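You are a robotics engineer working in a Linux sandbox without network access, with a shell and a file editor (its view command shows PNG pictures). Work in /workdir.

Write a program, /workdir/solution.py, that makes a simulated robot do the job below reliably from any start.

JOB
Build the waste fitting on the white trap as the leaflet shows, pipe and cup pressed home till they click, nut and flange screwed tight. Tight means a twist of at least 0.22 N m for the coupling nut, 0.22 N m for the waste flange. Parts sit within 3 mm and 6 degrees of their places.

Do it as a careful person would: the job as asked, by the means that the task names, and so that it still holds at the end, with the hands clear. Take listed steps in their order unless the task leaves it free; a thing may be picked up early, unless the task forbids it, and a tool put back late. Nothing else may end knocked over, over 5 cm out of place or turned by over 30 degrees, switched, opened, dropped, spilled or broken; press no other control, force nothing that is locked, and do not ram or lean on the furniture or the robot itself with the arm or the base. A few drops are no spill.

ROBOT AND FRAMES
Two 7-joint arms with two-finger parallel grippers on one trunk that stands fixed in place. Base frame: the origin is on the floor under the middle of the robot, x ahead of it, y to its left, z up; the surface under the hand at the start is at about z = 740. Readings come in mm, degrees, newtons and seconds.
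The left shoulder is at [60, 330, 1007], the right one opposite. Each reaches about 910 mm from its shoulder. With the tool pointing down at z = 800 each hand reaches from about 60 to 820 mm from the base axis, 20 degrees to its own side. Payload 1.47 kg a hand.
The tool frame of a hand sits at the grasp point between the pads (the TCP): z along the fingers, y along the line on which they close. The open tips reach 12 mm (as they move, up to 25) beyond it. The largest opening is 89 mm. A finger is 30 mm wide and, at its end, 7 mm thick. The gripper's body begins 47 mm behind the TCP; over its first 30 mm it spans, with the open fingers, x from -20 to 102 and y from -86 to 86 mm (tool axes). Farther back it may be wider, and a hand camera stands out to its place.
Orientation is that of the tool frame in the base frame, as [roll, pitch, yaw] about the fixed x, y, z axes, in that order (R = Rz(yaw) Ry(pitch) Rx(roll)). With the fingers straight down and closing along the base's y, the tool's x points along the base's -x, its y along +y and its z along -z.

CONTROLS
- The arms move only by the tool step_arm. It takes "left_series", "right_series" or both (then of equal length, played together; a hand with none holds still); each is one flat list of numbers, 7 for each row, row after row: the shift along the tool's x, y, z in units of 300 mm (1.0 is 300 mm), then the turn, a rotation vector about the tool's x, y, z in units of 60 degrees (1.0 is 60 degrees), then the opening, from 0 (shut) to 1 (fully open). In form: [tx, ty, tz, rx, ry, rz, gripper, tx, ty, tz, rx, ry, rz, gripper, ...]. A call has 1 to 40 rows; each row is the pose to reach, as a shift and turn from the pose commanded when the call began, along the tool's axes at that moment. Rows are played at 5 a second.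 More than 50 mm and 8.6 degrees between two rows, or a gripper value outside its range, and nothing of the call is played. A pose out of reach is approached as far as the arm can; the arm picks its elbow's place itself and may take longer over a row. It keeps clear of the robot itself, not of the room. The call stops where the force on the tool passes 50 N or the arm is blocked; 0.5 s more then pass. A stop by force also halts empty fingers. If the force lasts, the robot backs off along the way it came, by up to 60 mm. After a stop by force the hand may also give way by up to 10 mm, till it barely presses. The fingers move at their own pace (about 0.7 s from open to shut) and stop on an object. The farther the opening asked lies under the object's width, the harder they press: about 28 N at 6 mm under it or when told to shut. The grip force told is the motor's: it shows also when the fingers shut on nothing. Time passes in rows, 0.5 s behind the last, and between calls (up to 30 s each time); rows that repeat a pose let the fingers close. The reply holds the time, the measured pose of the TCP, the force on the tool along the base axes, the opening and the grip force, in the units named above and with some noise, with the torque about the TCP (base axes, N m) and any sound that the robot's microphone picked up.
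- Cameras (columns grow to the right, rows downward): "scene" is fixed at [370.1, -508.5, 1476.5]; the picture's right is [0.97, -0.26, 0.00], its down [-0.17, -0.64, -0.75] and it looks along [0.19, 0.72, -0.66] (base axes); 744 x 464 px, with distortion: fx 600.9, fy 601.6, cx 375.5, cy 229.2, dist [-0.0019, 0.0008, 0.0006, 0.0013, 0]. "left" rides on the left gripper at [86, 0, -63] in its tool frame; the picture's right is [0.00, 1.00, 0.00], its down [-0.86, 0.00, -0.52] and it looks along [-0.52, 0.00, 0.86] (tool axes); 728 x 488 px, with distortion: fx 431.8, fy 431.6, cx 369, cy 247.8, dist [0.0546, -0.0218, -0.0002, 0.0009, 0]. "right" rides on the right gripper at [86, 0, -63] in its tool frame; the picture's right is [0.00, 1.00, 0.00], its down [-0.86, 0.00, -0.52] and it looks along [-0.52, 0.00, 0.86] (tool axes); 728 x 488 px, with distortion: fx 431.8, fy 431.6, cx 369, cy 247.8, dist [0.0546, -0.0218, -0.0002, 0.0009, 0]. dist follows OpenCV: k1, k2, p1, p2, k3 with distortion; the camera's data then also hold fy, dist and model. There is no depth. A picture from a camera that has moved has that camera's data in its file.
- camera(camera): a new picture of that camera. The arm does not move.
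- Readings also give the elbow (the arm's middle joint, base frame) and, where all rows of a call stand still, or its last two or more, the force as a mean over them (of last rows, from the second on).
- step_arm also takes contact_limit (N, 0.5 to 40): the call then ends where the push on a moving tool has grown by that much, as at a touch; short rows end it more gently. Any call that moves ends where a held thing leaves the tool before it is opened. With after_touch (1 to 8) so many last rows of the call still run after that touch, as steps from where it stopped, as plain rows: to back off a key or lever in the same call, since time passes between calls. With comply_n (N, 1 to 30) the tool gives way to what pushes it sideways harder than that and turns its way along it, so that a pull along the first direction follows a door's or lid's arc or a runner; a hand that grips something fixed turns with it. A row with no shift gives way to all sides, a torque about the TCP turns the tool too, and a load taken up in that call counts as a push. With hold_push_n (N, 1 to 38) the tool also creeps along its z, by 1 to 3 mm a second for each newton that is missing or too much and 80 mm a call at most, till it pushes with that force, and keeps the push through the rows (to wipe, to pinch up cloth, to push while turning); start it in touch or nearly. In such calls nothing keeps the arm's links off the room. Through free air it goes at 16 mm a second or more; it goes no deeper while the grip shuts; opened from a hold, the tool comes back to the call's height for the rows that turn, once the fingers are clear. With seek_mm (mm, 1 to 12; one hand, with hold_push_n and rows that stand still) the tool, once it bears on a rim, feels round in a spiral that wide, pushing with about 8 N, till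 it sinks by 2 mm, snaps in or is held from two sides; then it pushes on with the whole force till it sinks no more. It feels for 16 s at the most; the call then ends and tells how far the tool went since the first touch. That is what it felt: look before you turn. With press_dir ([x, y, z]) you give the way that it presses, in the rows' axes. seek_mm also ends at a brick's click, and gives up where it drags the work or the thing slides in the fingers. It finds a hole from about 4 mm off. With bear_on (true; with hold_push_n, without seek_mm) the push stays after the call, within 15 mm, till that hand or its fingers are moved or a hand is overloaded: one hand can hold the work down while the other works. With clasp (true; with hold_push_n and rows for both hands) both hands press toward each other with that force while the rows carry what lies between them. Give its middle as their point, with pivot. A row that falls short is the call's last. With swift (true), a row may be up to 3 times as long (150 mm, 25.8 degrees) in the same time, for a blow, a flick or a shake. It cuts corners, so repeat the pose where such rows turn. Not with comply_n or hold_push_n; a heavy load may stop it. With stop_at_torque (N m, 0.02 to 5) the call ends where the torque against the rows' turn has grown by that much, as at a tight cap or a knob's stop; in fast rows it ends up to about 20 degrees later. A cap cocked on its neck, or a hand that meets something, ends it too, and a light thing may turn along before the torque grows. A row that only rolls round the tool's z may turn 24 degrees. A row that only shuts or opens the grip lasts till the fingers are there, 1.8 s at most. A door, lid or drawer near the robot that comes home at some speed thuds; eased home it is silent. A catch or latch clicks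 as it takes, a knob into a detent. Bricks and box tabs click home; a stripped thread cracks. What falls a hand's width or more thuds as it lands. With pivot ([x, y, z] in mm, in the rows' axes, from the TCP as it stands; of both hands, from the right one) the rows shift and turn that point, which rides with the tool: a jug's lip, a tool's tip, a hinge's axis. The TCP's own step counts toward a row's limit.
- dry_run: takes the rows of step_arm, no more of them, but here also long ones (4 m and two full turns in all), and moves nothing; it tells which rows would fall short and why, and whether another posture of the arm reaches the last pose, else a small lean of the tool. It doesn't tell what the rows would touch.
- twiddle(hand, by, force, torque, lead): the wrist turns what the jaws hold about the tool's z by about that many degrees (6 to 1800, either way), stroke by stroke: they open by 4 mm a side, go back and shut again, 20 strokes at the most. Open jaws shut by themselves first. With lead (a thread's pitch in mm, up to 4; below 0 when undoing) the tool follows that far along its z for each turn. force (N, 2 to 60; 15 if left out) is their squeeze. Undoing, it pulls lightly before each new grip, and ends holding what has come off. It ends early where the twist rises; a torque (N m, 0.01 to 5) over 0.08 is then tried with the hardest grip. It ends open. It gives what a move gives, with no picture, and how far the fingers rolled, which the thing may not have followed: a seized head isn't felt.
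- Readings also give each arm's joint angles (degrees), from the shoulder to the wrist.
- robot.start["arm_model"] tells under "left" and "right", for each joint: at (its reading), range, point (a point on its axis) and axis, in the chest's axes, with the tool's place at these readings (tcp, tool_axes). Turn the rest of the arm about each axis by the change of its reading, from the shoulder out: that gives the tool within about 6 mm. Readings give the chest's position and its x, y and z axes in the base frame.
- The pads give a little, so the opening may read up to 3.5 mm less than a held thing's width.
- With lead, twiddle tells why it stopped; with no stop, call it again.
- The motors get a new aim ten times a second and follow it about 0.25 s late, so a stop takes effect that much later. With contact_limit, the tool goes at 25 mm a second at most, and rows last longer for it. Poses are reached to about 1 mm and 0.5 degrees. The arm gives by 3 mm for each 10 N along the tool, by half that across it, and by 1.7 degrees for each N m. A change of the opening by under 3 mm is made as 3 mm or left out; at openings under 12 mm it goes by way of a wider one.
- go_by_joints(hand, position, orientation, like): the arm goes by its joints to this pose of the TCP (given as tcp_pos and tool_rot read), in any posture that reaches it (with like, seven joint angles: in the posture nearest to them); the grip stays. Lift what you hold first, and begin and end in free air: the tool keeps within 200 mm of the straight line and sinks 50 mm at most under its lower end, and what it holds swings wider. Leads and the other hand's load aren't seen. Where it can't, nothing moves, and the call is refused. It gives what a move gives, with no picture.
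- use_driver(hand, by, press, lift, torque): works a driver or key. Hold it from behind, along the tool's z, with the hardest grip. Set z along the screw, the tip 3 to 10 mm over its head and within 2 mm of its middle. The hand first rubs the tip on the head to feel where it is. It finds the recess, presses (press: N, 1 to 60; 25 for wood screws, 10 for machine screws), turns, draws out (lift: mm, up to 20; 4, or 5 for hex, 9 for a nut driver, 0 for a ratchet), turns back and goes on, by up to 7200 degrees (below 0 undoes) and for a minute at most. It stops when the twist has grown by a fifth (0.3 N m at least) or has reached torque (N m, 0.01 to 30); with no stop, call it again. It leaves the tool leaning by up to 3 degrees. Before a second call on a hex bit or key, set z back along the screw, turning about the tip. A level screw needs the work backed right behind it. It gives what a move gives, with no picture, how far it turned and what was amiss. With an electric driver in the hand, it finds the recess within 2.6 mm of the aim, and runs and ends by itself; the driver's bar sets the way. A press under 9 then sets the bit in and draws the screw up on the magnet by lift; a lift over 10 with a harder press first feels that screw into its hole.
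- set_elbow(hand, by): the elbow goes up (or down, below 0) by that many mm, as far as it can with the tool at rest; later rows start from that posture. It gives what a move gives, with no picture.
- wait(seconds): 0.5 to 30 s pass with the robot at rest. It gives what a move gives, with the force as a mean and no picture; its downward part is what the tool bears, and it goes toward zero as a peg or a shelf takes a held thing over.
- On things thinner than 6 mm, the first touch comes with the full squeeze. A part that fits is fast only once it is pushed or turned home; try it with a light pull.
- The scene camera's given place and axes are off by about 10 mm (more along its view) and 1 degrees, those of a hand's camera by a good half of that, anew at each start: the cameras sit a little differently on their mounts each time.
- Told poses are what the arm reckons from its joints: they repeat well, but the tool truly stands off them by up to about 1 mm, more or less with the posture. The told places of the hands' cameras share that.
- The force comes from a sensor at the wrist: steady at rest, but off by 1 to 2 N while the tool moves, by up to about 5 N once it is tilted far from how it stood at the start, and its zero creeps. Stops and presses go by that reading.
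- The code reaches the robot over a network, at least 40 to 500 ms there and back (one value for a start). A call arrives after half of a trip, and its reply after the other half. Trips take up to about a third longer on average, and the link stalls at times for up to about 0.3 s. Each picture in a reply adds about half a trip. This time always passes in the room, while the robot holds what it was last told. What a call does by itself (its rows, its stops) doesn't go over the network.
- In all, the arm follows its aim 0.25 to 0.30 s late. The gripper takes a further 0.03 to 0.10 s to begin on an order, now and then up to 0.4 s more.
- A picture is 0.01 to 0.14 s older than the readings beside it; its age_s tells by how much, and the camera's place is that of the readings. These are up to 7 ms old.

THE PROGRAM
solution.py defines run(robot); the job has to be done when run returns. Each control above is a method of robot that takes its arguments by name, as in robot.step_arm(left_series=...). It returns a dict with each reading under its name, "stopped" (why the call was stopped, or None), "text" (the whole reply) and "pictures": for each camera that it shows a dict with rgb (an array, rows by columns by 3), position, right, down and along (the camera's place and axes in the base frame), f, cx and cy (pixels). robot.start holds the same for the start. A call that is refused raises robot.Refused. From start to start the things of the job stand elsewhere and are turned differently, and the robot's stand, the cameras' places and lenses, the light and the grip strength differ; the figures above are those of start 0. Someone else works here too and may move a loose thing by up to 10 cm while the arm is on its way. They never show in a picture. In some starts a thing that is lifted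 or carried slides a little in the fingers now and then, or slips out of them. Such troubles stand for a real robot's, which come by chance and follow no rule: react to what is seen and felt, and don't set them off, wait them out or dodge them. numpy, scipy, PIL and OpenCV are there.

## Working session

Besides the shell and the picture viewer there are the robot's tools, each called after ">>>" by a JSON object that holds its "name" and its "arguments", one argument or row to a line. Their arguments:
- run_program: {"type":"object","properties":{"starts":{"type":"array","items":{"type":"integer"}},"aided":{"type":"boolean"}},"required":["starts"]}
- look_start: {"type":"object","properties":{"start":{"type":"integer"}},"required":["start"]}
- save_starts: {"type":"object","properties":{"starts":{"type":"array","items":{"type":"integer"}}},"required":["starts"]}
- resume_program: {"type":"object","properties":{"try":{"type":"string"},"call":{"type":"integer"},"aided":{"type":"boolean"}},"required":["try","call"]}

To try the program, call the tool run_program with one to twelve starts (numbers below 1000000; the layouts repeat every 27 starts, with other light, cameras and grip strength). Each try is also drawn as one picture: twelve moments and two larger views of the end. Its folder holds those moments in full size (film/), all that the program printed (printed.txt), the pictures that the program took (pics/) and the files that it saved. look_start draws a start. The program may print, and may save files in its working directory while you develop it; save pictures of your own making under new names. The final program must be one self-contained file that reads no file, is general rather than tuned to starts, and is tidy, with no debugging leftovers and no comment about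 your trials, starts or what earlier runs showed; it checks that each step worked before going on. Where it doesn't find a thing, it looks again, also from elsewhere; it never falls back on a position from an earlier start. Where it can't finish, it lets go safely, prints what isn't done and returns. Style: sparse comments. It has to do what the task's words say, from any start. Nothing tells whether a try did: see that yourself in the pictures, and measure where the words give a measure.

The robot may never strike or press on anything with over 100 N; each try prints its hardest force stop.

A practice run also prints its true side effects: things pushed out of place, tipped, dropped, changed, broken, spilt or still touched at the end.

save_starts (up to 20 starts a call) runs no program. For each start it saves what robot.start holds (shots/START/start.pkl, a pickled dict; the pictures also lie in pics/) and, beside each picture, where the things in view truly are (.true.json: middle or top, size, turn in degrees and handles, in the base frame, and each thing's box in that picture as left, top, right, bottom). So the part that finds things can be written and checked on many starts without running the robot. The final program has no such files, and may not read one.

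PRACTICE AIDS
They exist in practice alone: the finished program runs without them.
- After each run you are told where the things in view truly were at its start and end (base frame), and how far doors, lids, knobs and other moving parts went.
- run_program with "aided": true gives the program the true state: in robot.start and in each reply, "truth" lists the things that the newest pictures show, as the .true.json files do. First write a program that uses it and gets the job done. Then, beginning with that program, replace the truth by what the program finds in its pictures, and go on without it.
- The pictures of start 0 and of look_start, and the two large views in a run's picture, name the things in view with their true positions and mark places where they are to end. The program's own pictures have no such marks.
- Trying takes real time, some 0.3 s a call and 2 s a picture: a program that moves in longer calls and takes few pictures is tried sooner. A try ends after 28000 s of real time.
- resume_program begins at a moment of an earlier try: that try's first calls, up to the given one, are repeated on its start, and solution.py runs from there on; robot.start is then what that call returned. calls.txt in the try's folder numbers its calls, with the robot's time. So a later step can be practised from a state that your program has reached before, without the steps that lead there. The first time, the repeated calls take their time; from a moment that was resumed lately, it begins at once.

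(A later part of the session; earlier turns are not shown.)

View /workdir/runs/066_start151/film.png

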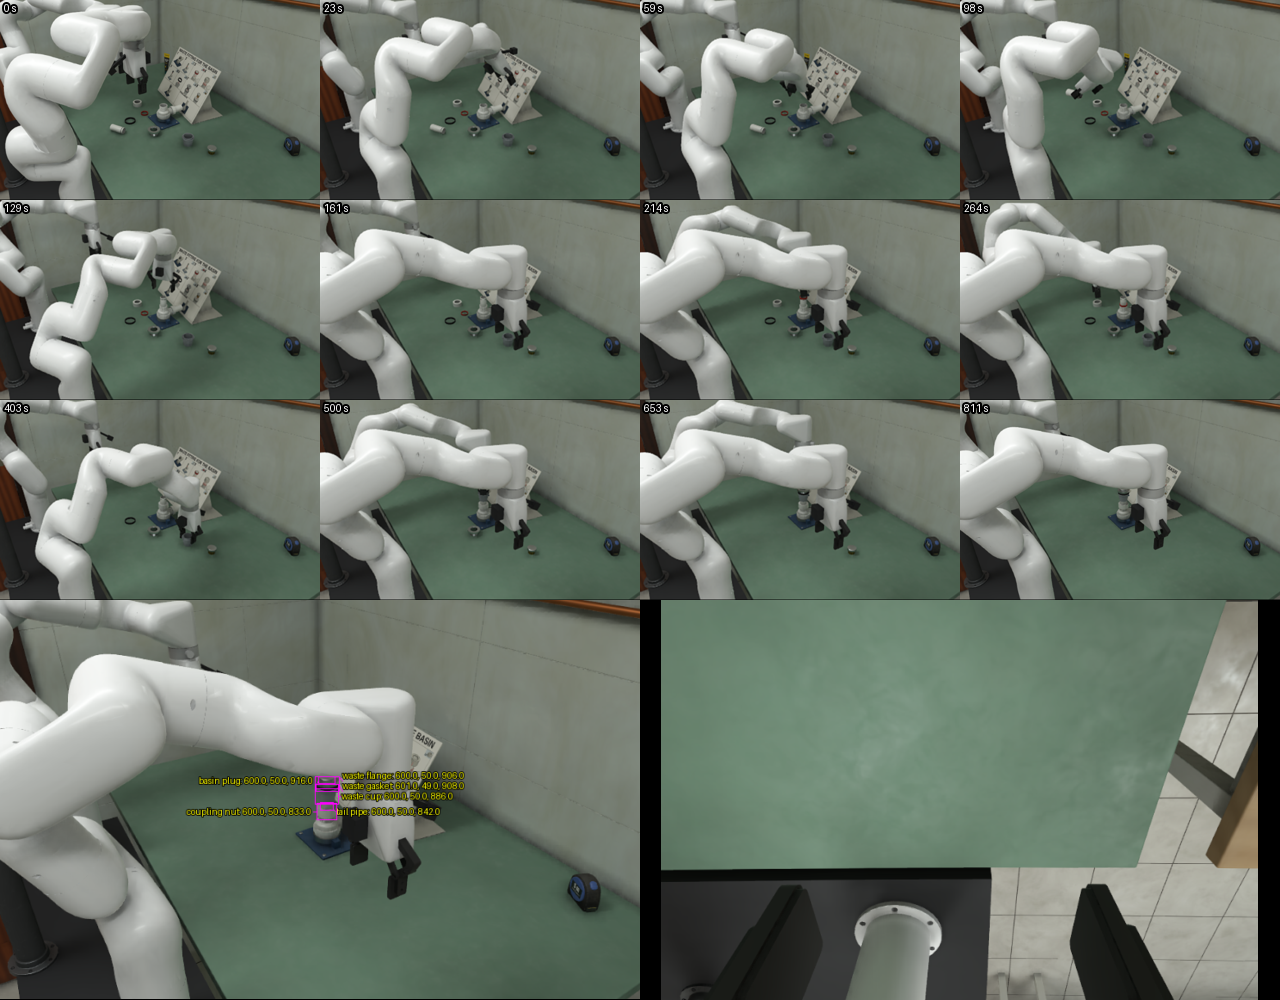

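```bash
cd /workdir; wc -l src/*.py; cat tmp/build.sh; cat src/e_plan.py
```

```text
  219 src/a_geom.py
  185 src/b_view.py
  280 src/c_bench.py
  210 src/d_hand.py
  190 src/e_plan.py
  525 src/f_job.py
 1609 total
#!/bin/bash
cd /workdir; cat src/[a-z]_*.py "$@" > solution.py; python3 -m py_compile solution.py


# ---------------------------------------------------------------- planning

class Grip(namedtuple("Grip", "width at deep wall", defaults=[0])):
    """width: the jaws' reading on the part; at: where along its axis it is taken; deep: how far the tips pass
    that point; wall: for a ring taken by its wall, how far the TCP stands off its axis."""

    @property
    def ready(self):
        return self.width + (12 if self.wall else 15)

    def place(self, thing, axes):
        return thing.at(self.at) + (self.deep - tip_reach(self.width)) * axes[:, 2]


# grip, stem: how the part is taken, and how when it stands on its head.
# meets, enters, rests, home: its foot's height over the table where it meets the stack, where it is past every
# rim, where it is let go, and when it is seated. press: the opening at which the finger tips bear on its top.
Part = namedtuple("Part", "grip stem meets enters rests home press")
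PARTS = {
    "pipe": Part(Grip(31.4, 52, 12), Grip(31.4, 18, 12), 92.5, 0, 70, 66, 21),
    "seal": Part(Grip(11.9, 4, 0, 13.9), None, 138, 0, 136.5, 92.3, 28),
    "nut": Part(Grip(49.7, 13, 9), Grip(49.7, 9, 9), 138, 118, 89.5, 82.5, None),
    "cup": Part(Grip(54.3, 38, 15), Grip(45.6, 24, 9), 138, 135, 124.4, 123, 39),
    "gasket": Part(Grip(9.2, 4, 0.6, 23.3), None, 168, 0, 166.5, 163, 45),
    "flange": Part(Grip(58.3, 24, 13), Grip(38.6, 8, 8), 172, 165, 158.8, 152, None),
    "plug": Part(Grip(39.7, 24, 9), Grip(29.7, 8, 8), 180, 177, 171, 160, None),
}
HOVER = 60.0
Pose = namedtuple("Pose", "effort hand place axes")


def grip_on(name, thing):
    return PARTS[name].stem if thing.upended else PARTS[name].grip


class Planner:
    """Chooses hands and poses that are within reach and clear of everything on the bench."""

    def __init__(self, bench, hands):
        self.bench, self.hands = bench, hands

    def rate(self, hand, place, axes, opening, but=None, rises=(0, 30, HOVER)):
        """The pose with a measure of how awkward it is, or None if it cannot be taken from above."""
        if np.linalg.norm(place - 240 * axes[:, 2] - hand.chain.shoulder) > 780:
            return None
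        points = hand_points(opening) @ axes.T + place
        room = min((HOUSING @ axes[2]).min() + place[2] - self.bench.table,
                   self.bench.room(np.vstack([points + rise * UP for rise in rises]), but))
        joints = hand.chain.solve(place, axes) if room > 2.5 else None
        if joints is None or hand.chain.solve(place + HOVER * UP, axes) is None:
            return None
        yaw, lean, roll = attitude_of(axes)
        twist = abs(wrap(yaw - hand.chain.azimuth(place)))
        effort = 2 * np.hypot(lean, roll) + 0.05 * twist + 0.3 * max(0, 60 - joints[3]) + 0.15 * max(0, 22 - room) ** 2
        return Pose(effort, hand, place, axes)

    @staticmethod
    def easiest(poses):
        return sorted(filter(None, poses), key=lambda pose: pose.effort)

    def grasps(self, name, thing, leans):
        grip, poses = grip_on(name, thing), []
        if grip.wall and thing.lying:
            return []
        yaws = (bearing(thing.axis), bearing(-thing.axis)) if abs(thing.axis[2]) < 0.96 else range(0, 360, 15)
        for yaw, lean, aside, hand in product(yaws, leans, {grip.wall, -grip.wall}, self.hands):
            axes = attitude(yaw, lean)
            place = grip.place(thing, axes) + aside * axes[:, 1]
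            if grip.wall:
                place[2] -= 15 * abs(axes[2, 0])  # both corners of a leaning finger have to be inside the ring
            for clear in (0.5,) if grip.wall else (2, 8.5):
                place[2] = max(place[2], thing.lowest + clear - lowest_tip(axes, grip.ready))
                if pose := self.rate(hand, place, axes, grip.ready, name):
                    poses.append(pose)
                    break
        return self.easiest(poses)

    def settings(self, hand, name, held):
        """The poses in which the hand holds the part upright on the stack."""
        if held.axis[2] > -0.6:
            return []
        turns = [turn(UP * yaw) @ swing(held.axis, UP) for yaw in range(0, 360, 15)]
        foot = hand.trap.at(PARTS[name].rests + 12)
        return self.easiest(self.rate(hand, foot - axes @ held.foot, axes, PARTS[name].grip.ready, name)
                            for axes in turns)

    def grasp_for_stack(self, name, thing):
        """A grasp from which the same hand can set the part on the stack, or None."""
        ring = PARTS[name].grip.wall
        if thing.upended or self.bench.covers(thing):
            return None
        grasps, plans = self.grasps(name, thing, (45, 32) if thing.lying else (0, 9) if ring else (0, 10, 20)), []
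        for hand in self.hands:
            tried = set()
            for grasp in (grasp for grasp in grasps if grasp.hand is hand):
                held = thing.into(grasp.place, grasp.axes)
                kind = tuple(np.round(held.foot / 3))
                if kind not in tried:
                    tried.add(kind)
                    plans += [grasp._replace(effort=grasp.effort + setting.effort)
                              for setting in self.settings(hand, name, held)[:1]]
        return next(iter(self.easiest(plans)), None)

    def any_grasp(self, name, thing):
        leans = (0, 9, 18) if PARTS[name].grip.wall else (0, 10, 20, 30, -15)
        return None if self.bench.covers(thing) else next(iter(self.grasps(name, thing, leans)), None)

    def pushes(self, name, thing, way):
        """The poses from which shut fingers push the part that way."""
        behind, poses = np.max((thing.middle - thing.world(thing.shape.points)) @ way), []
        heights = (1.4 * thing.shape.radius,) if PARTS[name].grip.wall and thing.lying else (3, 8)
        for twist, lean, clear, hand in product(range(0, 360, 45), (0, 25, 45), heights, self.hands):
            axes = attitude(bearing(way) + twist, lean)
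            tips = hand_points(0)[:40] @ axes.T
            spot = thing.middle - (behind + np.ptp(tips @ way) / 2 + 8) * way - tips.mean(0)
            poses.append(self.rate(hand, np.r_[spot[:2], thing.lowest + clear - lowest_tip(axes, 0)], axes, 0))
        return self.easiest(poses)

    def nudging(self, name, thing):
        """A pose, an opening and a stroke with which the fingers push or draw the part into the open."""
        points, grip, plans = thing.world(thing.shape.points) + 6 * UP, grip_on(name, thing), []
        grasps = self.grasps(name, thing, (0, 15, 30, 45, 58, -15, -30))
        for way in (heading(bearing(thing.axis) + a) for a in range(0, 360, 15)):
            draws = [pose for pose in grasps if not grip.wall or (pose.place - thing.middle) @ way > 0.6 * grip.wall]
            means = (self.pushes(name, thing, way), 0, 200 * abs(np.cross(thing.axis, way)[2])), (draws, grip.ready, 40)
            for stroke, (poses, opening, cost) in product((50 * way, 25 * way), means):
                rooms = [self.bench.room(points + share * stroke, name) for share in (0, 0.3, 0.6, 1)]
                goal = thing.moved(stroke - 6 * way)
                if min(rooms) < min(rooms[0], 3) - 1 or goal.middle[0] < 330:
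                    continue
                free = (pose for pose in poses if all(
                    self.rate(pose.hand, pose.place + share * stroke, pose.axes, opening, name)
                    for share in (1, 0.6, 0.3)))
                if pose := next(free, None):
                    cost += 400 * (self.any_grasp(name, goal) is None) + 4 * max(0, goal.middle[0] - 750)
                    cost += 6 * self.bench.covers(goal) - 4 * rooms[-1]
                    plans.append((pose.effort + cost, pose, opening, stroke))
        if not plans:
            raise Trouble("no hand can get at it")
        return min(plans, key=lambda plan: plan[0])[1:]

    def laying(self, hand, name, held, axes, handy=True):
        """A pose that lays the held part down at a free spot; if handy, where it can be taken for the stack."""
        spots = [np.array([x, y, self.bench.table]) for x in range(420, 661, 40) for y in range(-320, 361, 40)]
        for spot in sorted(spots, key=lambda spot: np.linalg.norm(spot - hand.place)):
            if not self.bench.is_free(spot, name):
                continue
            turns = [turn(UP * yaw) @ axes for yaw in range(0, 360, 20)]
            laid = [held.out_of(spot, axes).put_on(spot) for axes in turns]
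            poses = self.easiest(self.rate(hand, thing.foot - axes @ held.foot, axes, hand.opening + 15, name)
                                 for thing, axes in zip(laid, turns))
            for pose in poses[:8 if laid[0].lying else 1]:
                thing = held.out_of(pose.place, pose.axes)
                if not handy or all(self.grasp_for_stack(name, thing.moved(6 * heading(a))) for a in (0, 120, 240)):
                    return pose
        if handy:
            return self.laying(hand, name, held, axes, False)
        raise Trouble("there is no room to lay it down")

    def over_stack(self, height, opening, preferred, ahead=0):
        """An upright pose with the finger tips at that height of the stack, of the preferred hand if it can."""
        for hand in sorted(self.hands, key=lambda hand: hand is not preferred):
            pose = self.rate(hand, hand.trap.at(height + tip_reach(opening)),
                             attitude(hand.chain.azimuth(hand.trap.foot) + ahead), opening, rises=(HOVER,))
            if pose:
                return pose
        raise Trouble("the stack is out of reach")

    def route(self, hand, place, axes, but):
        """Waypoints that take the hand and its load to the pose, over all that is in the way."""
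        points = hand_points(max(hand.asked, hand.opening))
        if hand.held is not None:
            points = np.vstack([points, hand.held.world(hand.held.shape.points)])

        def room(pose):
            world = points @ pose[1].T + pose[0]
            return min(self.bench.room(world, but), world[:, 2].min() - self.bench.table)

        start, goal = (hand.place, hand.axes), (place, axes)
        at_ends = min(room(start), room(goal)) - 1
        for margin, level in product((18, 7), np.arange(max(hand.place[2], place[2]), 1180, 20)):
            first, last = (hand.chain.within_reach(np.r_[end[:2], level], turned) for end, turned in (start, goal))
            across = [hand.chain.within_reach(*pose) for pose in hand.path(first, [last])[2:-1:3]] + [last]
            waypoints = [first, *across, goal]
            if (min(map(room, hand.path(first, across, 12))) >= margin
                    and min(map(room, hand.path(start, waypoints, 12))) >= min(margin, at_ends)):
                return waypoints
        raise Trouble("there is no free way for the hand")
```

```bash
cd /workdir; cat src/f_job.py
```

```text
# ---------------------------------------------------------------- the job

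TIGHT = 0.38
ATTEMPTS = 12
MEETING = np.array([470.0, 0.0, 1030.0])


class Job:
    def __init__(self, robot):
        self.robot = robot
        self.hands = [Hand(robot, side) for side in ("left", "right")]
        self.bench = Bench()
        self.planner = Planner(self.bench, self.hands)
        self.upset = set()
        self.misses = 0
        self.active = self.hands[0]

    # ------------------------------------------------------------ moving

    def travel(self, hand, place, axes, but=None):
        for other in self.hands:
            if other is not hand and not other.near(*other.home):
                self.move(other, *other.home)
        self.active = hand
        self.move(hand, place, axes, but)

    def move(self, hand, place, axes, but=None):
        for attempt in range(4):
            if attempt > 1 or hand.twisted():
                high = np.r_[hand.place[:2], max(hand.place[2], self.clear_level(hand))], hand.axes
                hand.glide(hand.chain.within_reach(*high))
                hand.repose(hand.place, hand.axes)
            if attempt and np.linalg.norm(hand.place - place) < 20:
                hand.glide((place, axes))
            else:
                hand.glide(*self.planner.route(hand, place, axes, but))
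            if hand.near(place, axes):
                return
        raise Trouble("the hand does not get to its place")

    def clear_level(self, hand):
        top = max(thing.at(thing.shape.height)[2] for thing in self.bench.fixed())
        return top + (90 if hand.held is None else 130)

    # ------------------------------------------------------------ looking

    def prepare(self):
        """Finds the trap, the leaflet and the parts, and calibrates both cameras on the trap."""
        for hand in self.hands:
            hand.repose(*hand.home)
        for offset in (0, 50, -40):
            views = self.sweep(offset, abs(offset))
            if self.bench.find_trap(sum(views, [])) and self.bench.find_leaflet(sum(views, [])):
                break
        else:
            raise Trouble("the trap or the leaflet's stand is not to be seen")
        for hand, seen in zip(self.hands, views):
            self.calibrate(hand)
            for view in seen:
                view.remount(hand.mount)
        self.bench.trap = self.hands[0].trap.moved((self.hands[1].trap.foot - self.hands[0].trap.foot) / 2)
        self.bench.table = self.bench.trap.foot[2]
        self.bench.find_leaflet(sum(views, []))
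        self.bench.update(sum(views, []))

    def sweep(self, aside=0, higher=0, outward=0):
        """Views of the whole table from each hand."""
        views = []
        for hand in self.hands:
            views.append([])
            side = np.sign(hand.home[0][1])
            for x, y, lean in ((450, 330, 22), (640, 330, 31), (640, 70, 31), (450, 70, 22)):
                place = np.array([x, (y + aside) * side, 1020.0 + higher])
                hand.glide(hand.chain.within_reach(place, attitude(0, lean, outward * side)))
                views[-1].append(hand.look())
            hand.glide(hand.home)
        return views

    def calibrate(self, hand):
        trap, views = self.bench.trap, []
        for twist, lean, distance in ((-110, 0, 100), (0, 25, 130), (110, 0, 100), (55, 12, 140), (-55, 12, 140)):
            axes = attitude(hand.chain.azimuth(trap.foot) + twist, lean)
            views.append(self.look_from(hand, trap.at(60) - distance * axes[:, 2], axes))
            try:
                hand.mount, hand.trap = calibrate(views, trap)
                return
            except Trouble:
                continue
        raise Trouble("the camera cannot be calibrated on the trap")

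    def look_from(self, hand, place, axes):
        """A view from that pose, or from as near to it as reach and room allow."""
        place, axes = hand.chain.within_reach(place, axes)
        while self.bench.room(hand_points(FULL_OPENING) @ axes.T + place) < 22:
            place, axes = hand.chain.within_reach(place + 15 * UP, axes)
        hand.asked = FULL_OPENING
        self.travel(hand, place, axes)
        return hand.look()

    def nearest_hand(self, point):
        return min(self.hands, key=lambda hand: np.linalg.norm(point - hand.chain.shoulder))

    def views_around(self, point, twists, distance):
        hand, spot = self.nearest_hand(point), self.bench.ground(np.maximum(point, [380, -np.inf, 0]))
        attitudes = [attitude(hand.chain.azimuth(spot) + twist, 22) for twist in twists]
        return [self.look_from(hand, spot - distance * axes[:, 2], axes) for axes in attitudes]

    def ever_wider(self, near):
        """Sets of views: around the point first, and then over the whole table."""
        if near is not None:
            yield self.views_around(near, (0,), 220)
            yield self.views_around(near, (70, -70), 280)
        self.withdraw()
        for offsets in ((0, 0, 0), (60, 0, 25), (50, 50, 0)):
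            yield sum(self.sweep(*offsets), [])

    def search(self, name, near):
        for views in self.ever_wider(near):
            self.bench.loose.pop(name, None)
            self.bench.update(views, self.upset)
            if name in self.bench.loose and (name not in self.upset or PARTS[name].grip.wall or self.confirm(name)):
                return
            self.upset.add(name)
        self.bench.loose.pop(name, None)
        raise Lost("it is not to be found")

    def confirm(self, name):
        """Looks aslant at a part that may have fallen, to be sure of it and of which end is which."""
        thing = self.bench.loose[name]
        spot, toward = self.bench.ground(thing.middle), bearing(thing.axis)
        hand = self.nearest_hand(spot)
        azimuth = hand.chain.azimuth(spot)
        view = self.look_from(hand, spot + 85 * UP, attitude(azimuth + wrap(2 * (toward - azimuth)) / 2 * thing.lying))
        seen, score = self.bench.either_way(view, name, thing, True)
        if score > 0.35:
            self.bench.loose[name] = seen
        return score > 0 or view.shows(thing.world(thing.shape.points), self.bench.fixed()).mean() < 0.7

    def check_load(self, hand):
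        """Finds how the part sits in the fingers now."""
        view, others = hand.look(), self.bench.fixed()
        slack = [1, 0.5, 1, 0.7, 2, 0.3]
        thing, support = view.fit(hand.load, slack, hand.axes, others)
        tilts = [hand.load.moved(0, turn(hand.axes[:, 1] * tilt)) for tilt in range(-24, 25, 8)]
        shifts = lattice(1, 12, 12, basis=hand.axes[:, [0, 2]])
        slid = best_first(view.slide(tilted, shifts, others) for tilted in tilts)[0][0]
        slid, slid_support = view.fit(slid, [3, 1, 3, 1.5, 6, 0.3], hand.axes, others)
        if slid_support > support + 0.08:
            thing, support = slid, slid_support
        if support < 0.3:
            raise Trouble("it does not show in the fingers")
        hand.held = thing.into(hand.place, hand.axes)

    def on_stack(self, hand, name):
        """The part as it sits on the stack, or None; one that lies askew up there counts as loose again."""
        def centred(thing):
            return np.hypot(*(thing.middle - hand.trap.foot)[:2]) < 3 and angle_between(thing.axis, UP) < 15

        part, views, doubtful, others = PARTS[name], [], [], self.bench.fixed()
        top = max(part.meets, part.rests + SHAPES[name].height)
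        middle, span = (part.rests + part.home) / 2, (part.rests - part.home) / 2 + 3
        for twist in (0, 70):
            view = self.look_from(hand, hand.trap.at(top + 50), attitude(hand.chain.azimuth(hand.trap.foot) + twist))
            thing = view.slide(Thing(SHAPES[name], hand.trap.at(middle)), lattice(0.7, 1.5, 1.5, span), others)[0]
            thing, support = view.fit(thing, [0.7, 0.7, 2, 3, 3, 0.01], others=others)
            if centred(thing) and colour_suits(view, name, thing, thing.world(thing.shape.top)):
                if support > 0.62:
                    return thing
                if name != "plug":  # fastening puts the other parts to the test
                    doubtful.append((thing, support))
            views.append(view)
        thing, score = best_first([*doubtful, self.bench.perched(views, name, hand.trap.at(part.meets))])[0]
        if score > 0.45:
            if centred(thing):
                return thing
            self.bench.loose[name] = thing
        return None

    # ------------------------------------------------------------ handling

    def take(self, name, grasp):
        hand, thing = grasp.hand, self.bench.loose[name]
        grip, wanted = grip_on(name, thing), thing.into(grasp.place, grasp.axes)
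        hand.asked = grip.ready
        self.misses += 1
        self.travel(hand, grasp.place + HOVER * UP, grasp.axes)
        for rise in (HOVER, 20):
            seen, score = self.bench.sight(hand.look(), name, thing, 8, self.bench.fixed(), name in self.upset)
            if score < 0.35:
                raise Trouble("it is no longer where it was")
            spin = turn(UP * wrap(bearing(seen.axis) - bearing(thing.axis)) * thing.lying)
            thing = self.bench.loose[name] = thing.moved((seen.middle - thing.middle) * [1, 1, 0], spin)
            axes = thing.axes @ wanted.axes.T
            place = thing.foot - axes @ wanted.foot
            if rise == HOVER and hand.glide((place + 20 * UP, axes), step=5, contact_limit=5):
                raise Trouble("something is in the way of the fingers")
        hand.settle(place + 14 * UP, axes, tolerance=0.8)
        if hand.glide((place, axes), step=3, contact_limit=4) and hand.place[2] > place[2] + 2:
            raise Trouble("something is in the way of the fingers")
        if grip.wall and hand.shift(-9 * UP, step=1, contact_limit=2):
            felt = np.clip(lowest_tip(hand.axes) + hand.place[2] - thing.lowest, -2.5, 2.5) * UP
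            place, thing = place + felt, thing.moved(felt)
        hand.settle(place, axes, tolerance=0.8, height_tolerance=0.3 if grip.wall else 0.9)
        hand.jaws(0)
        held = thing.into(hand.place, hand.axes)
        held = held.moved(0, swing(held.axis, unit(held.axis * [1, 0, 1])))
        hand.last_held = held.moved((wanted.at(grip.at) - held.at(grip.at)) * [1 if grip.wall else 0, 1, 0])
        hand.taken = hand.axes
        if abs(hand.opening - grip.width) > 2.2:
            raise Trouble("the fingers did not get it")
        hand.held, self.misses = hand.last_held, 0
        del self.bench.loose[name]
        hand.shift(HOVER * UP, step=15)
        self.check_load(hand)

    def let_go(self, hand, name):
        grip = PARTS[name].grip
        if not grip.wall:
            hand.held = None
            hand.jaws(hand.opening + 14)
            hand.shift(HOVER * UP, step=12)
            return
        # A ring jams on the finger inside it; twisting to and fro as the jaws open frees it.
        hand.push(9)
        centre, hand.held = hand.load.middle, None
        hand.jaws(grip.width + 3.2)
        hand.push(2.5, 5)
        turns = [turn(UP * twist) for twist in (5, 10, 15, 10, 5, 0, -5, -10, -15, -10, -5, 0, 5, 10, 5, 0)]
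        hand.play([(centre + rotation @ (hand.place - centre), rotation @ hand.axes) for rotation in turns],
                  [grip.width + wider for wider in [3.2] * 4 + [6.4] * 6 + [9.7] * 6])
        hand.shift(24 * UP, step=3)
        if self.clings(hand):
            raise Trouble("it sticks to the finger")
        hand.shift((HOVER - 24) * UP)

    @staticmethod
    def clings(hand):
        """Shuts the jaws in the air to find out whether a ring is still on a finger."""
        hand.jaws(0)
        if hand.opening > 5:
            hand.held = hand.last_held
        return hand.held is not None

    def lay_down(self, hand, name, handy=True):
        pose = self.planner.laying(hand, name, hand.held, hand.taken, handy)
        self.travel(hand, pose.place + HOVER * UP, pose.axes)
        hand.glide((pose.place + 15 * UP, pose.axes), step=5, contact_limit=4)
        hand.shift(-25 * UP, step=2, contact_limit=3)
        laid = hand.load
        self.let_go(hand, name)
        self.bench.loose[name] = laid

    def hand_over(self, giver, name):
        """Rights a part that is held upside down: the hands meet level, and the other one takes its top."""
        grip, side = PARTS[name].grip, np.sign(giver.home[0][1])
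        taker = next(hand for hand in self.hands if hand is not giver)
        axes, offered = attitude(90 * side, 80), attitude(0, 0, -100 * side)
        offered = swing(offered @ giver.held.axis, -axes[:, 2]) @ offered
        self.travel(giver, MEETING - offered @ giver.held.middle, offered)
        self.check_load(giver)
        load, place = giver.load, grip.place(giver.load, axes)
        taker.asked = grip.ready
        self.move(taker, place - 90 * axes[:, 2], axes)
        taker.glide((place - 40 * axes[:, 2], axes), step=12)
        if not taker.glide((place, axes), step=5, contact_limit=5):
            taker.settle(place, axes, tolerance=0.8)
            taker.jaws(0)
        taken, leaver = abs(taker.opening - grip.width) < 2.2, taker
        if taken:
            self.active, leaver, giver.held = taker, giver, None
            taker.held, taker.taken = load.into(taker.place, taker.axes), attitude(0)
        leaver.jaws(leaver.opening + 14)
        leaver.shift(-90 * leaver.axes[:, 2], step=12)
        if not taken:
            raise Trouble("the other hand did not get it")
        self.check_load(taker)

    def nudge(self, name):
        self.misses = 0
        pose, opening, stroke = self.planner.nudging(name, self.bench.loose[name])
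        hand = pose.hand
        hand.asked = opening
        self.travel(hand, pose.place + HOVER * UP, pose.axes)
        hand.settle(pose.place + 25 * UP, pose.axes, tolerance=0.8)
        if not hand.glide((pose.place, pose.axes), step=4, contact_limit=4):
            if not PARTS[name].grip.wall:
                hand.jaws(0)
            hand.shift(stroke, step=4, contact_limit=5)
            hand.jaws(opening)
            hand.shift(-3 * unit(stroke))
        hand.shift(HOVER * UP, step=12)
        self.upset.add(name)
        self.search(name, self.bench.loose[name].middle + stroke / 2)

    def fetch(self, name):
        """Gets the part into a hand that can set it on the stack; pushes, turns or re-lays it if need be."""
        for _ in range(8):
            hand = self.holder
            if hand is None:
                thing = self.bench.loose[name]
                grasp = self.planner.grasp_for_stack(name, thing) or self.planner.any_grasp(name, thing)
                if grasp and self.misses < 3:
                    self.take(name, grasp)
                else:
                    self.nudge(name)
            elif self.planner.settings(hand, name, hand.held):
                return hand
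            elif hand.held.axis[2] > 0.8:
                self.hand_over(hand, name)
            else:
                self.lay_down(hand, name)
                self.search(name, self.bench.loose[name].middle)
        raise Trouble("it cannot be brought into a handy place")

    def aim(self, hand, height):
        """Holds the part upright over the stack with its foot at that height."""
        axes = swing(hand.load.axis, UP) @ hand.axes
        hand.settle(hand.trap.at(height) - axes @ hand.held.foot, axes, hand.held.foot)

    def set_on(self, hand, name):
        part = PARTS[name]
        axes = self.planner.settings(hand, name, hand.held)[0].axes
        self.travel(hand, hand.trap.at(part.meets + 25) - axes @ hand.held.foot, axes)

        def between(low, high):
            return low <= hand.level(hand.load.foot) < high

        for attempt in range(3):
            self.check_load(hand)
            self.aim(hand, part.meets + 10)
            self.check_load(hand)
            self.aim(hand, part.meets + 4)
            hand.shift((part.rests - part.meets - 12) * UP, step=1.5, contact_limit=3)
            if between(part.rests + 2.5, np.inf):
                hand.push(6)
                hand.push(1.5, 3)
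                self.check_load(hand)
            if between(max(part.enters, part.rests + 2.5), np.inf) and attempt:
                hand.push(8, seek_mm=4)
                hand.push(1.5, 3)
            # What has entered and binds is pushed on; lifting it would pull the stack apart.
            for force in (6, 12, 18, 24, 30, 36):
                if between(part.rests + 2.5, part.enters):
                    hand.push(force)
                    hand.push(1.5, 3)
            if between(0, max(part.enters, part.rests + 2.5)):
                return self.let_go(hand, name)
            hand.shift((hand.trap.at(part.meets + 20) - hand.load.foot) * UP, step=6)
        raise Trouble("it does not go on")

    def bear_on(self, name):
        """Sets the finger tips on the top of the part."""
        part = PARTS[name]
        pose = self.planner.over_stack(part.rests + SHAPES[name].height + 6, part.press, self.active)
        hand = pose.hand
        hand.asked = part.press + 5
        self.travel(hand, pose.place + 15 * UP, pose.axes)
        hand.gauge(part.press)
        hand.settle(pose.place, pose.axes, tolerance=0.35)
        hand.shift(-11 * UP, step=1.5, contact_limit=3)
        return hand

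    def back_off(self, hand, name):
        hand.push(1.5, 5)
        hand.jaws(max(hand.opening, PARTS[name].press) + 12)
        hand.shift((PARTS[name].rests + SHAPES[name].height + 25 - hand.level(hand.tips)) * UP, step=10)

    def click(self, name):
        """Presses the part with growing force till it is heard to click."""
        def clicked():
            return any("snap" in listener.sounds for listener in self.hands)

        hand = self.bear_on(name)
        for force in (12, 20, 28, 35, 38, 38):
            if not clicked():
                hand.push(force)
        self.back_off(hand, name)
        if not clicked():
            raise Trouble("it does not click")

    def slide_down(self, name):
        """Pushes a ring to its seat: the seal first to the pipe's rim, then past it, then closely along the pipe."""
        part = PARTS[name]
        hand, seat, force = self.bear_on(name), part.home + SHAPES[name].height + 1.2, 13
        stages = [(part.press, seat)]
        if name == "seal":
            stages = [(part.press, part.meets + 2.5), (33.8, part.meets - 4.5), (32.7, seat)]
        for opening, goal in stages:
            if opening != part.press:
                hand.ease_off(1.5)
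                hand.gauge(opening)
            for _ in range(25):
                before = hand.level(hand.tips)
                if before > part.meets - 1.5 and opening != part.press and abs(hand.force[2]) < 3:
                    hand.settle(np.r_[hand.trap.foot[:2], hand.place[2]], hand.axes, tolerance=0.3)
                hand.push(force, 8 if before - goal > 12 else 4)
                now, spread = hand.level(hand.tips), hand.opening - opening
                arrived = now < goal + (force - 13) / 15 and spread < 2.5
                if arrived or spread > 2.5 or force > 35:
                    break
                if before - now < (3 if before - goal > 12 else 1):
                    force += 3
                on_rim = abs(now - part.meets) < 1.5 and force > 16
                if before - now < 1 and spread < -0.5 or before - now < 0.5 and on_rim:
                    hand.ease_off(3 * on_rim)
                    hand.gauge(opening := opening + 0.4)
            if not arrived:
                self.back_off(hand, name)
                raise Trouble("it does not slide home")
        hand.push(force, 4)
        self.back_off(hand, name)

    def screw(self, name, height):
        grip = PARTS[name].grip
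        pose = self.planner.over_stack(height + grip.at - grip.deep + 1, grip.width, self.active, 65)
        hand = pose.hand
        hand.asked = grip.ready
        self.travel(hand, pose.place + HOVER * UP, pose.axes)
        if hand.glide((pose.place, pose.axes), step=5, contact_limit=5):
            raise Trouble("something is in the way of the fingers")
        hand.settle(pose.place, pose.axes)
        hand.note(self.robot.twiddle(hand=hand.side, by=1440, force=20, torque=TIGHT, lead=2.0))
        tight = "rose to the torque" in hand.stopped
        hand.asked = max(hand.opening, grip.ready)
        hand.shift(HOVER * UP, step=12)
        if not tight:
            raise Trouble("it does not get tight")

    # ------------------------------------------------------------ the steps

    @property
    def holder(self):
        return next((hand for hand in self.hands if hand.held is not None), None)

    def fit(self, name):
        """Brings the part home from wherever it is now."""
        part = PARTS[name]
        if self.holder or name in self.bench.loose:
            self.set_on(self.fetch(name), name)
        seen = self.on_stack(self.active, name)
        if seen is None:
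            raise Trouble("it does not sit on the stack")
        if name != "plug":
            if part.press is None:
                self.screw(name, self.active.level(seen.foot))
            elif part.grip.wall:
                self.slide_down(name)
            else:
                self.click(name)
            seen = self.on_stack(self.active, name)
        if seen is None or not -4 < self.active.level(seen.foot) - part.home < 3.5:
            raise Trouble("it is not seated")
        self.bench.built[name] = Thing(SHAPES[name], self.bench.trap.at(part.home))

    def recover(self, name, regrasp):
        """Lifts the hand clear and finds out where the part is."""
        hand = self.active
        spot = self.bench.loose[name].middle if name in self.bench.loose else hand.tips
        if hand.held is None and hand.asked == 0:
            hand.jaws(PARTS[name].grip.ready)
        if hand.place[2] < self.clear_level(hand):
            at_stack = np.hypot(*(hand.tips - hand.trap.foot)[:2]) < 40
            rise = PARTS[name].meets + 20 - hand.level(hand.tips) if at_stack else 0
            hand.shift(max(rise, HOVER / 2) * UP, step=8)
        if hand.held is not None or PARTS[name].grip.wall and self.clings(hand):
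            self.bench.loose.pop(name, None)
            if regrasp:
                self.lay_down(hand, name)
                self.search(name, self.bench.loose[name].middle)
        elif name in self.bench.loose and hand.level(spot) < 60:
            self.search(name, spot)
        else:
            self.bench.loose.pop(name, None)
            if self.on_stack(hand, name) is None and name not in self.bench.loose:
                self.search(name, spot)

    def complete(self, name):
        """Fits the part, with new attempts after any trouble; tells whether it is home."""
        for hand in self.hands:
            hand.sounds = ""
        for attempt in range(ATTEMPTS):
            try:
                if attempt:
                    self.recover(name, attempt % 2 == 0)
                elif name not in self.bench.loose:
                    self.search(name, None)
                self.fit(name)
                return True
            except (Trouble, self.robot.Refused) as trouble:
                print(f"{name}: {trouble}")
                if isinstance(trouble, Lost):
                    break
                if name not in self.bench.loose or self.active.level(self.bench.loose[name].middle) > 60:
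                    self.upset.add(name)
        return False

    def withdraw(self):
        for hand in self.hands:
            hand.asked = FULL_OPENING
            if not hand.near(*hand.home):
                self.move(hand, *hand.home)

    def finish(self, name):
        """Lays down what is still held and takes the hands away."""
        for _ in range(3):
            try:
                if self.holder:
                    self.lay_down(self.holder, name, handy=False)
                return self.withdraw()
            except (Trouble, self.robot.Refused) as trouble:
                print(f"letting go: {trouble}")


def run(robot):
    job, left = Job(robot), list(PARTS)
    try:
        job.prepare()
        while left and job.complete(left[0]):
            left.pop(0)
    except (Trouble, robot.Refused) as trouble:
        print(f"stopped: {trouble}")
    job.finish(next(iter(left), None))
    print("not fitted: " + ", ".join(left) if left else "the waste fitting is built")
```

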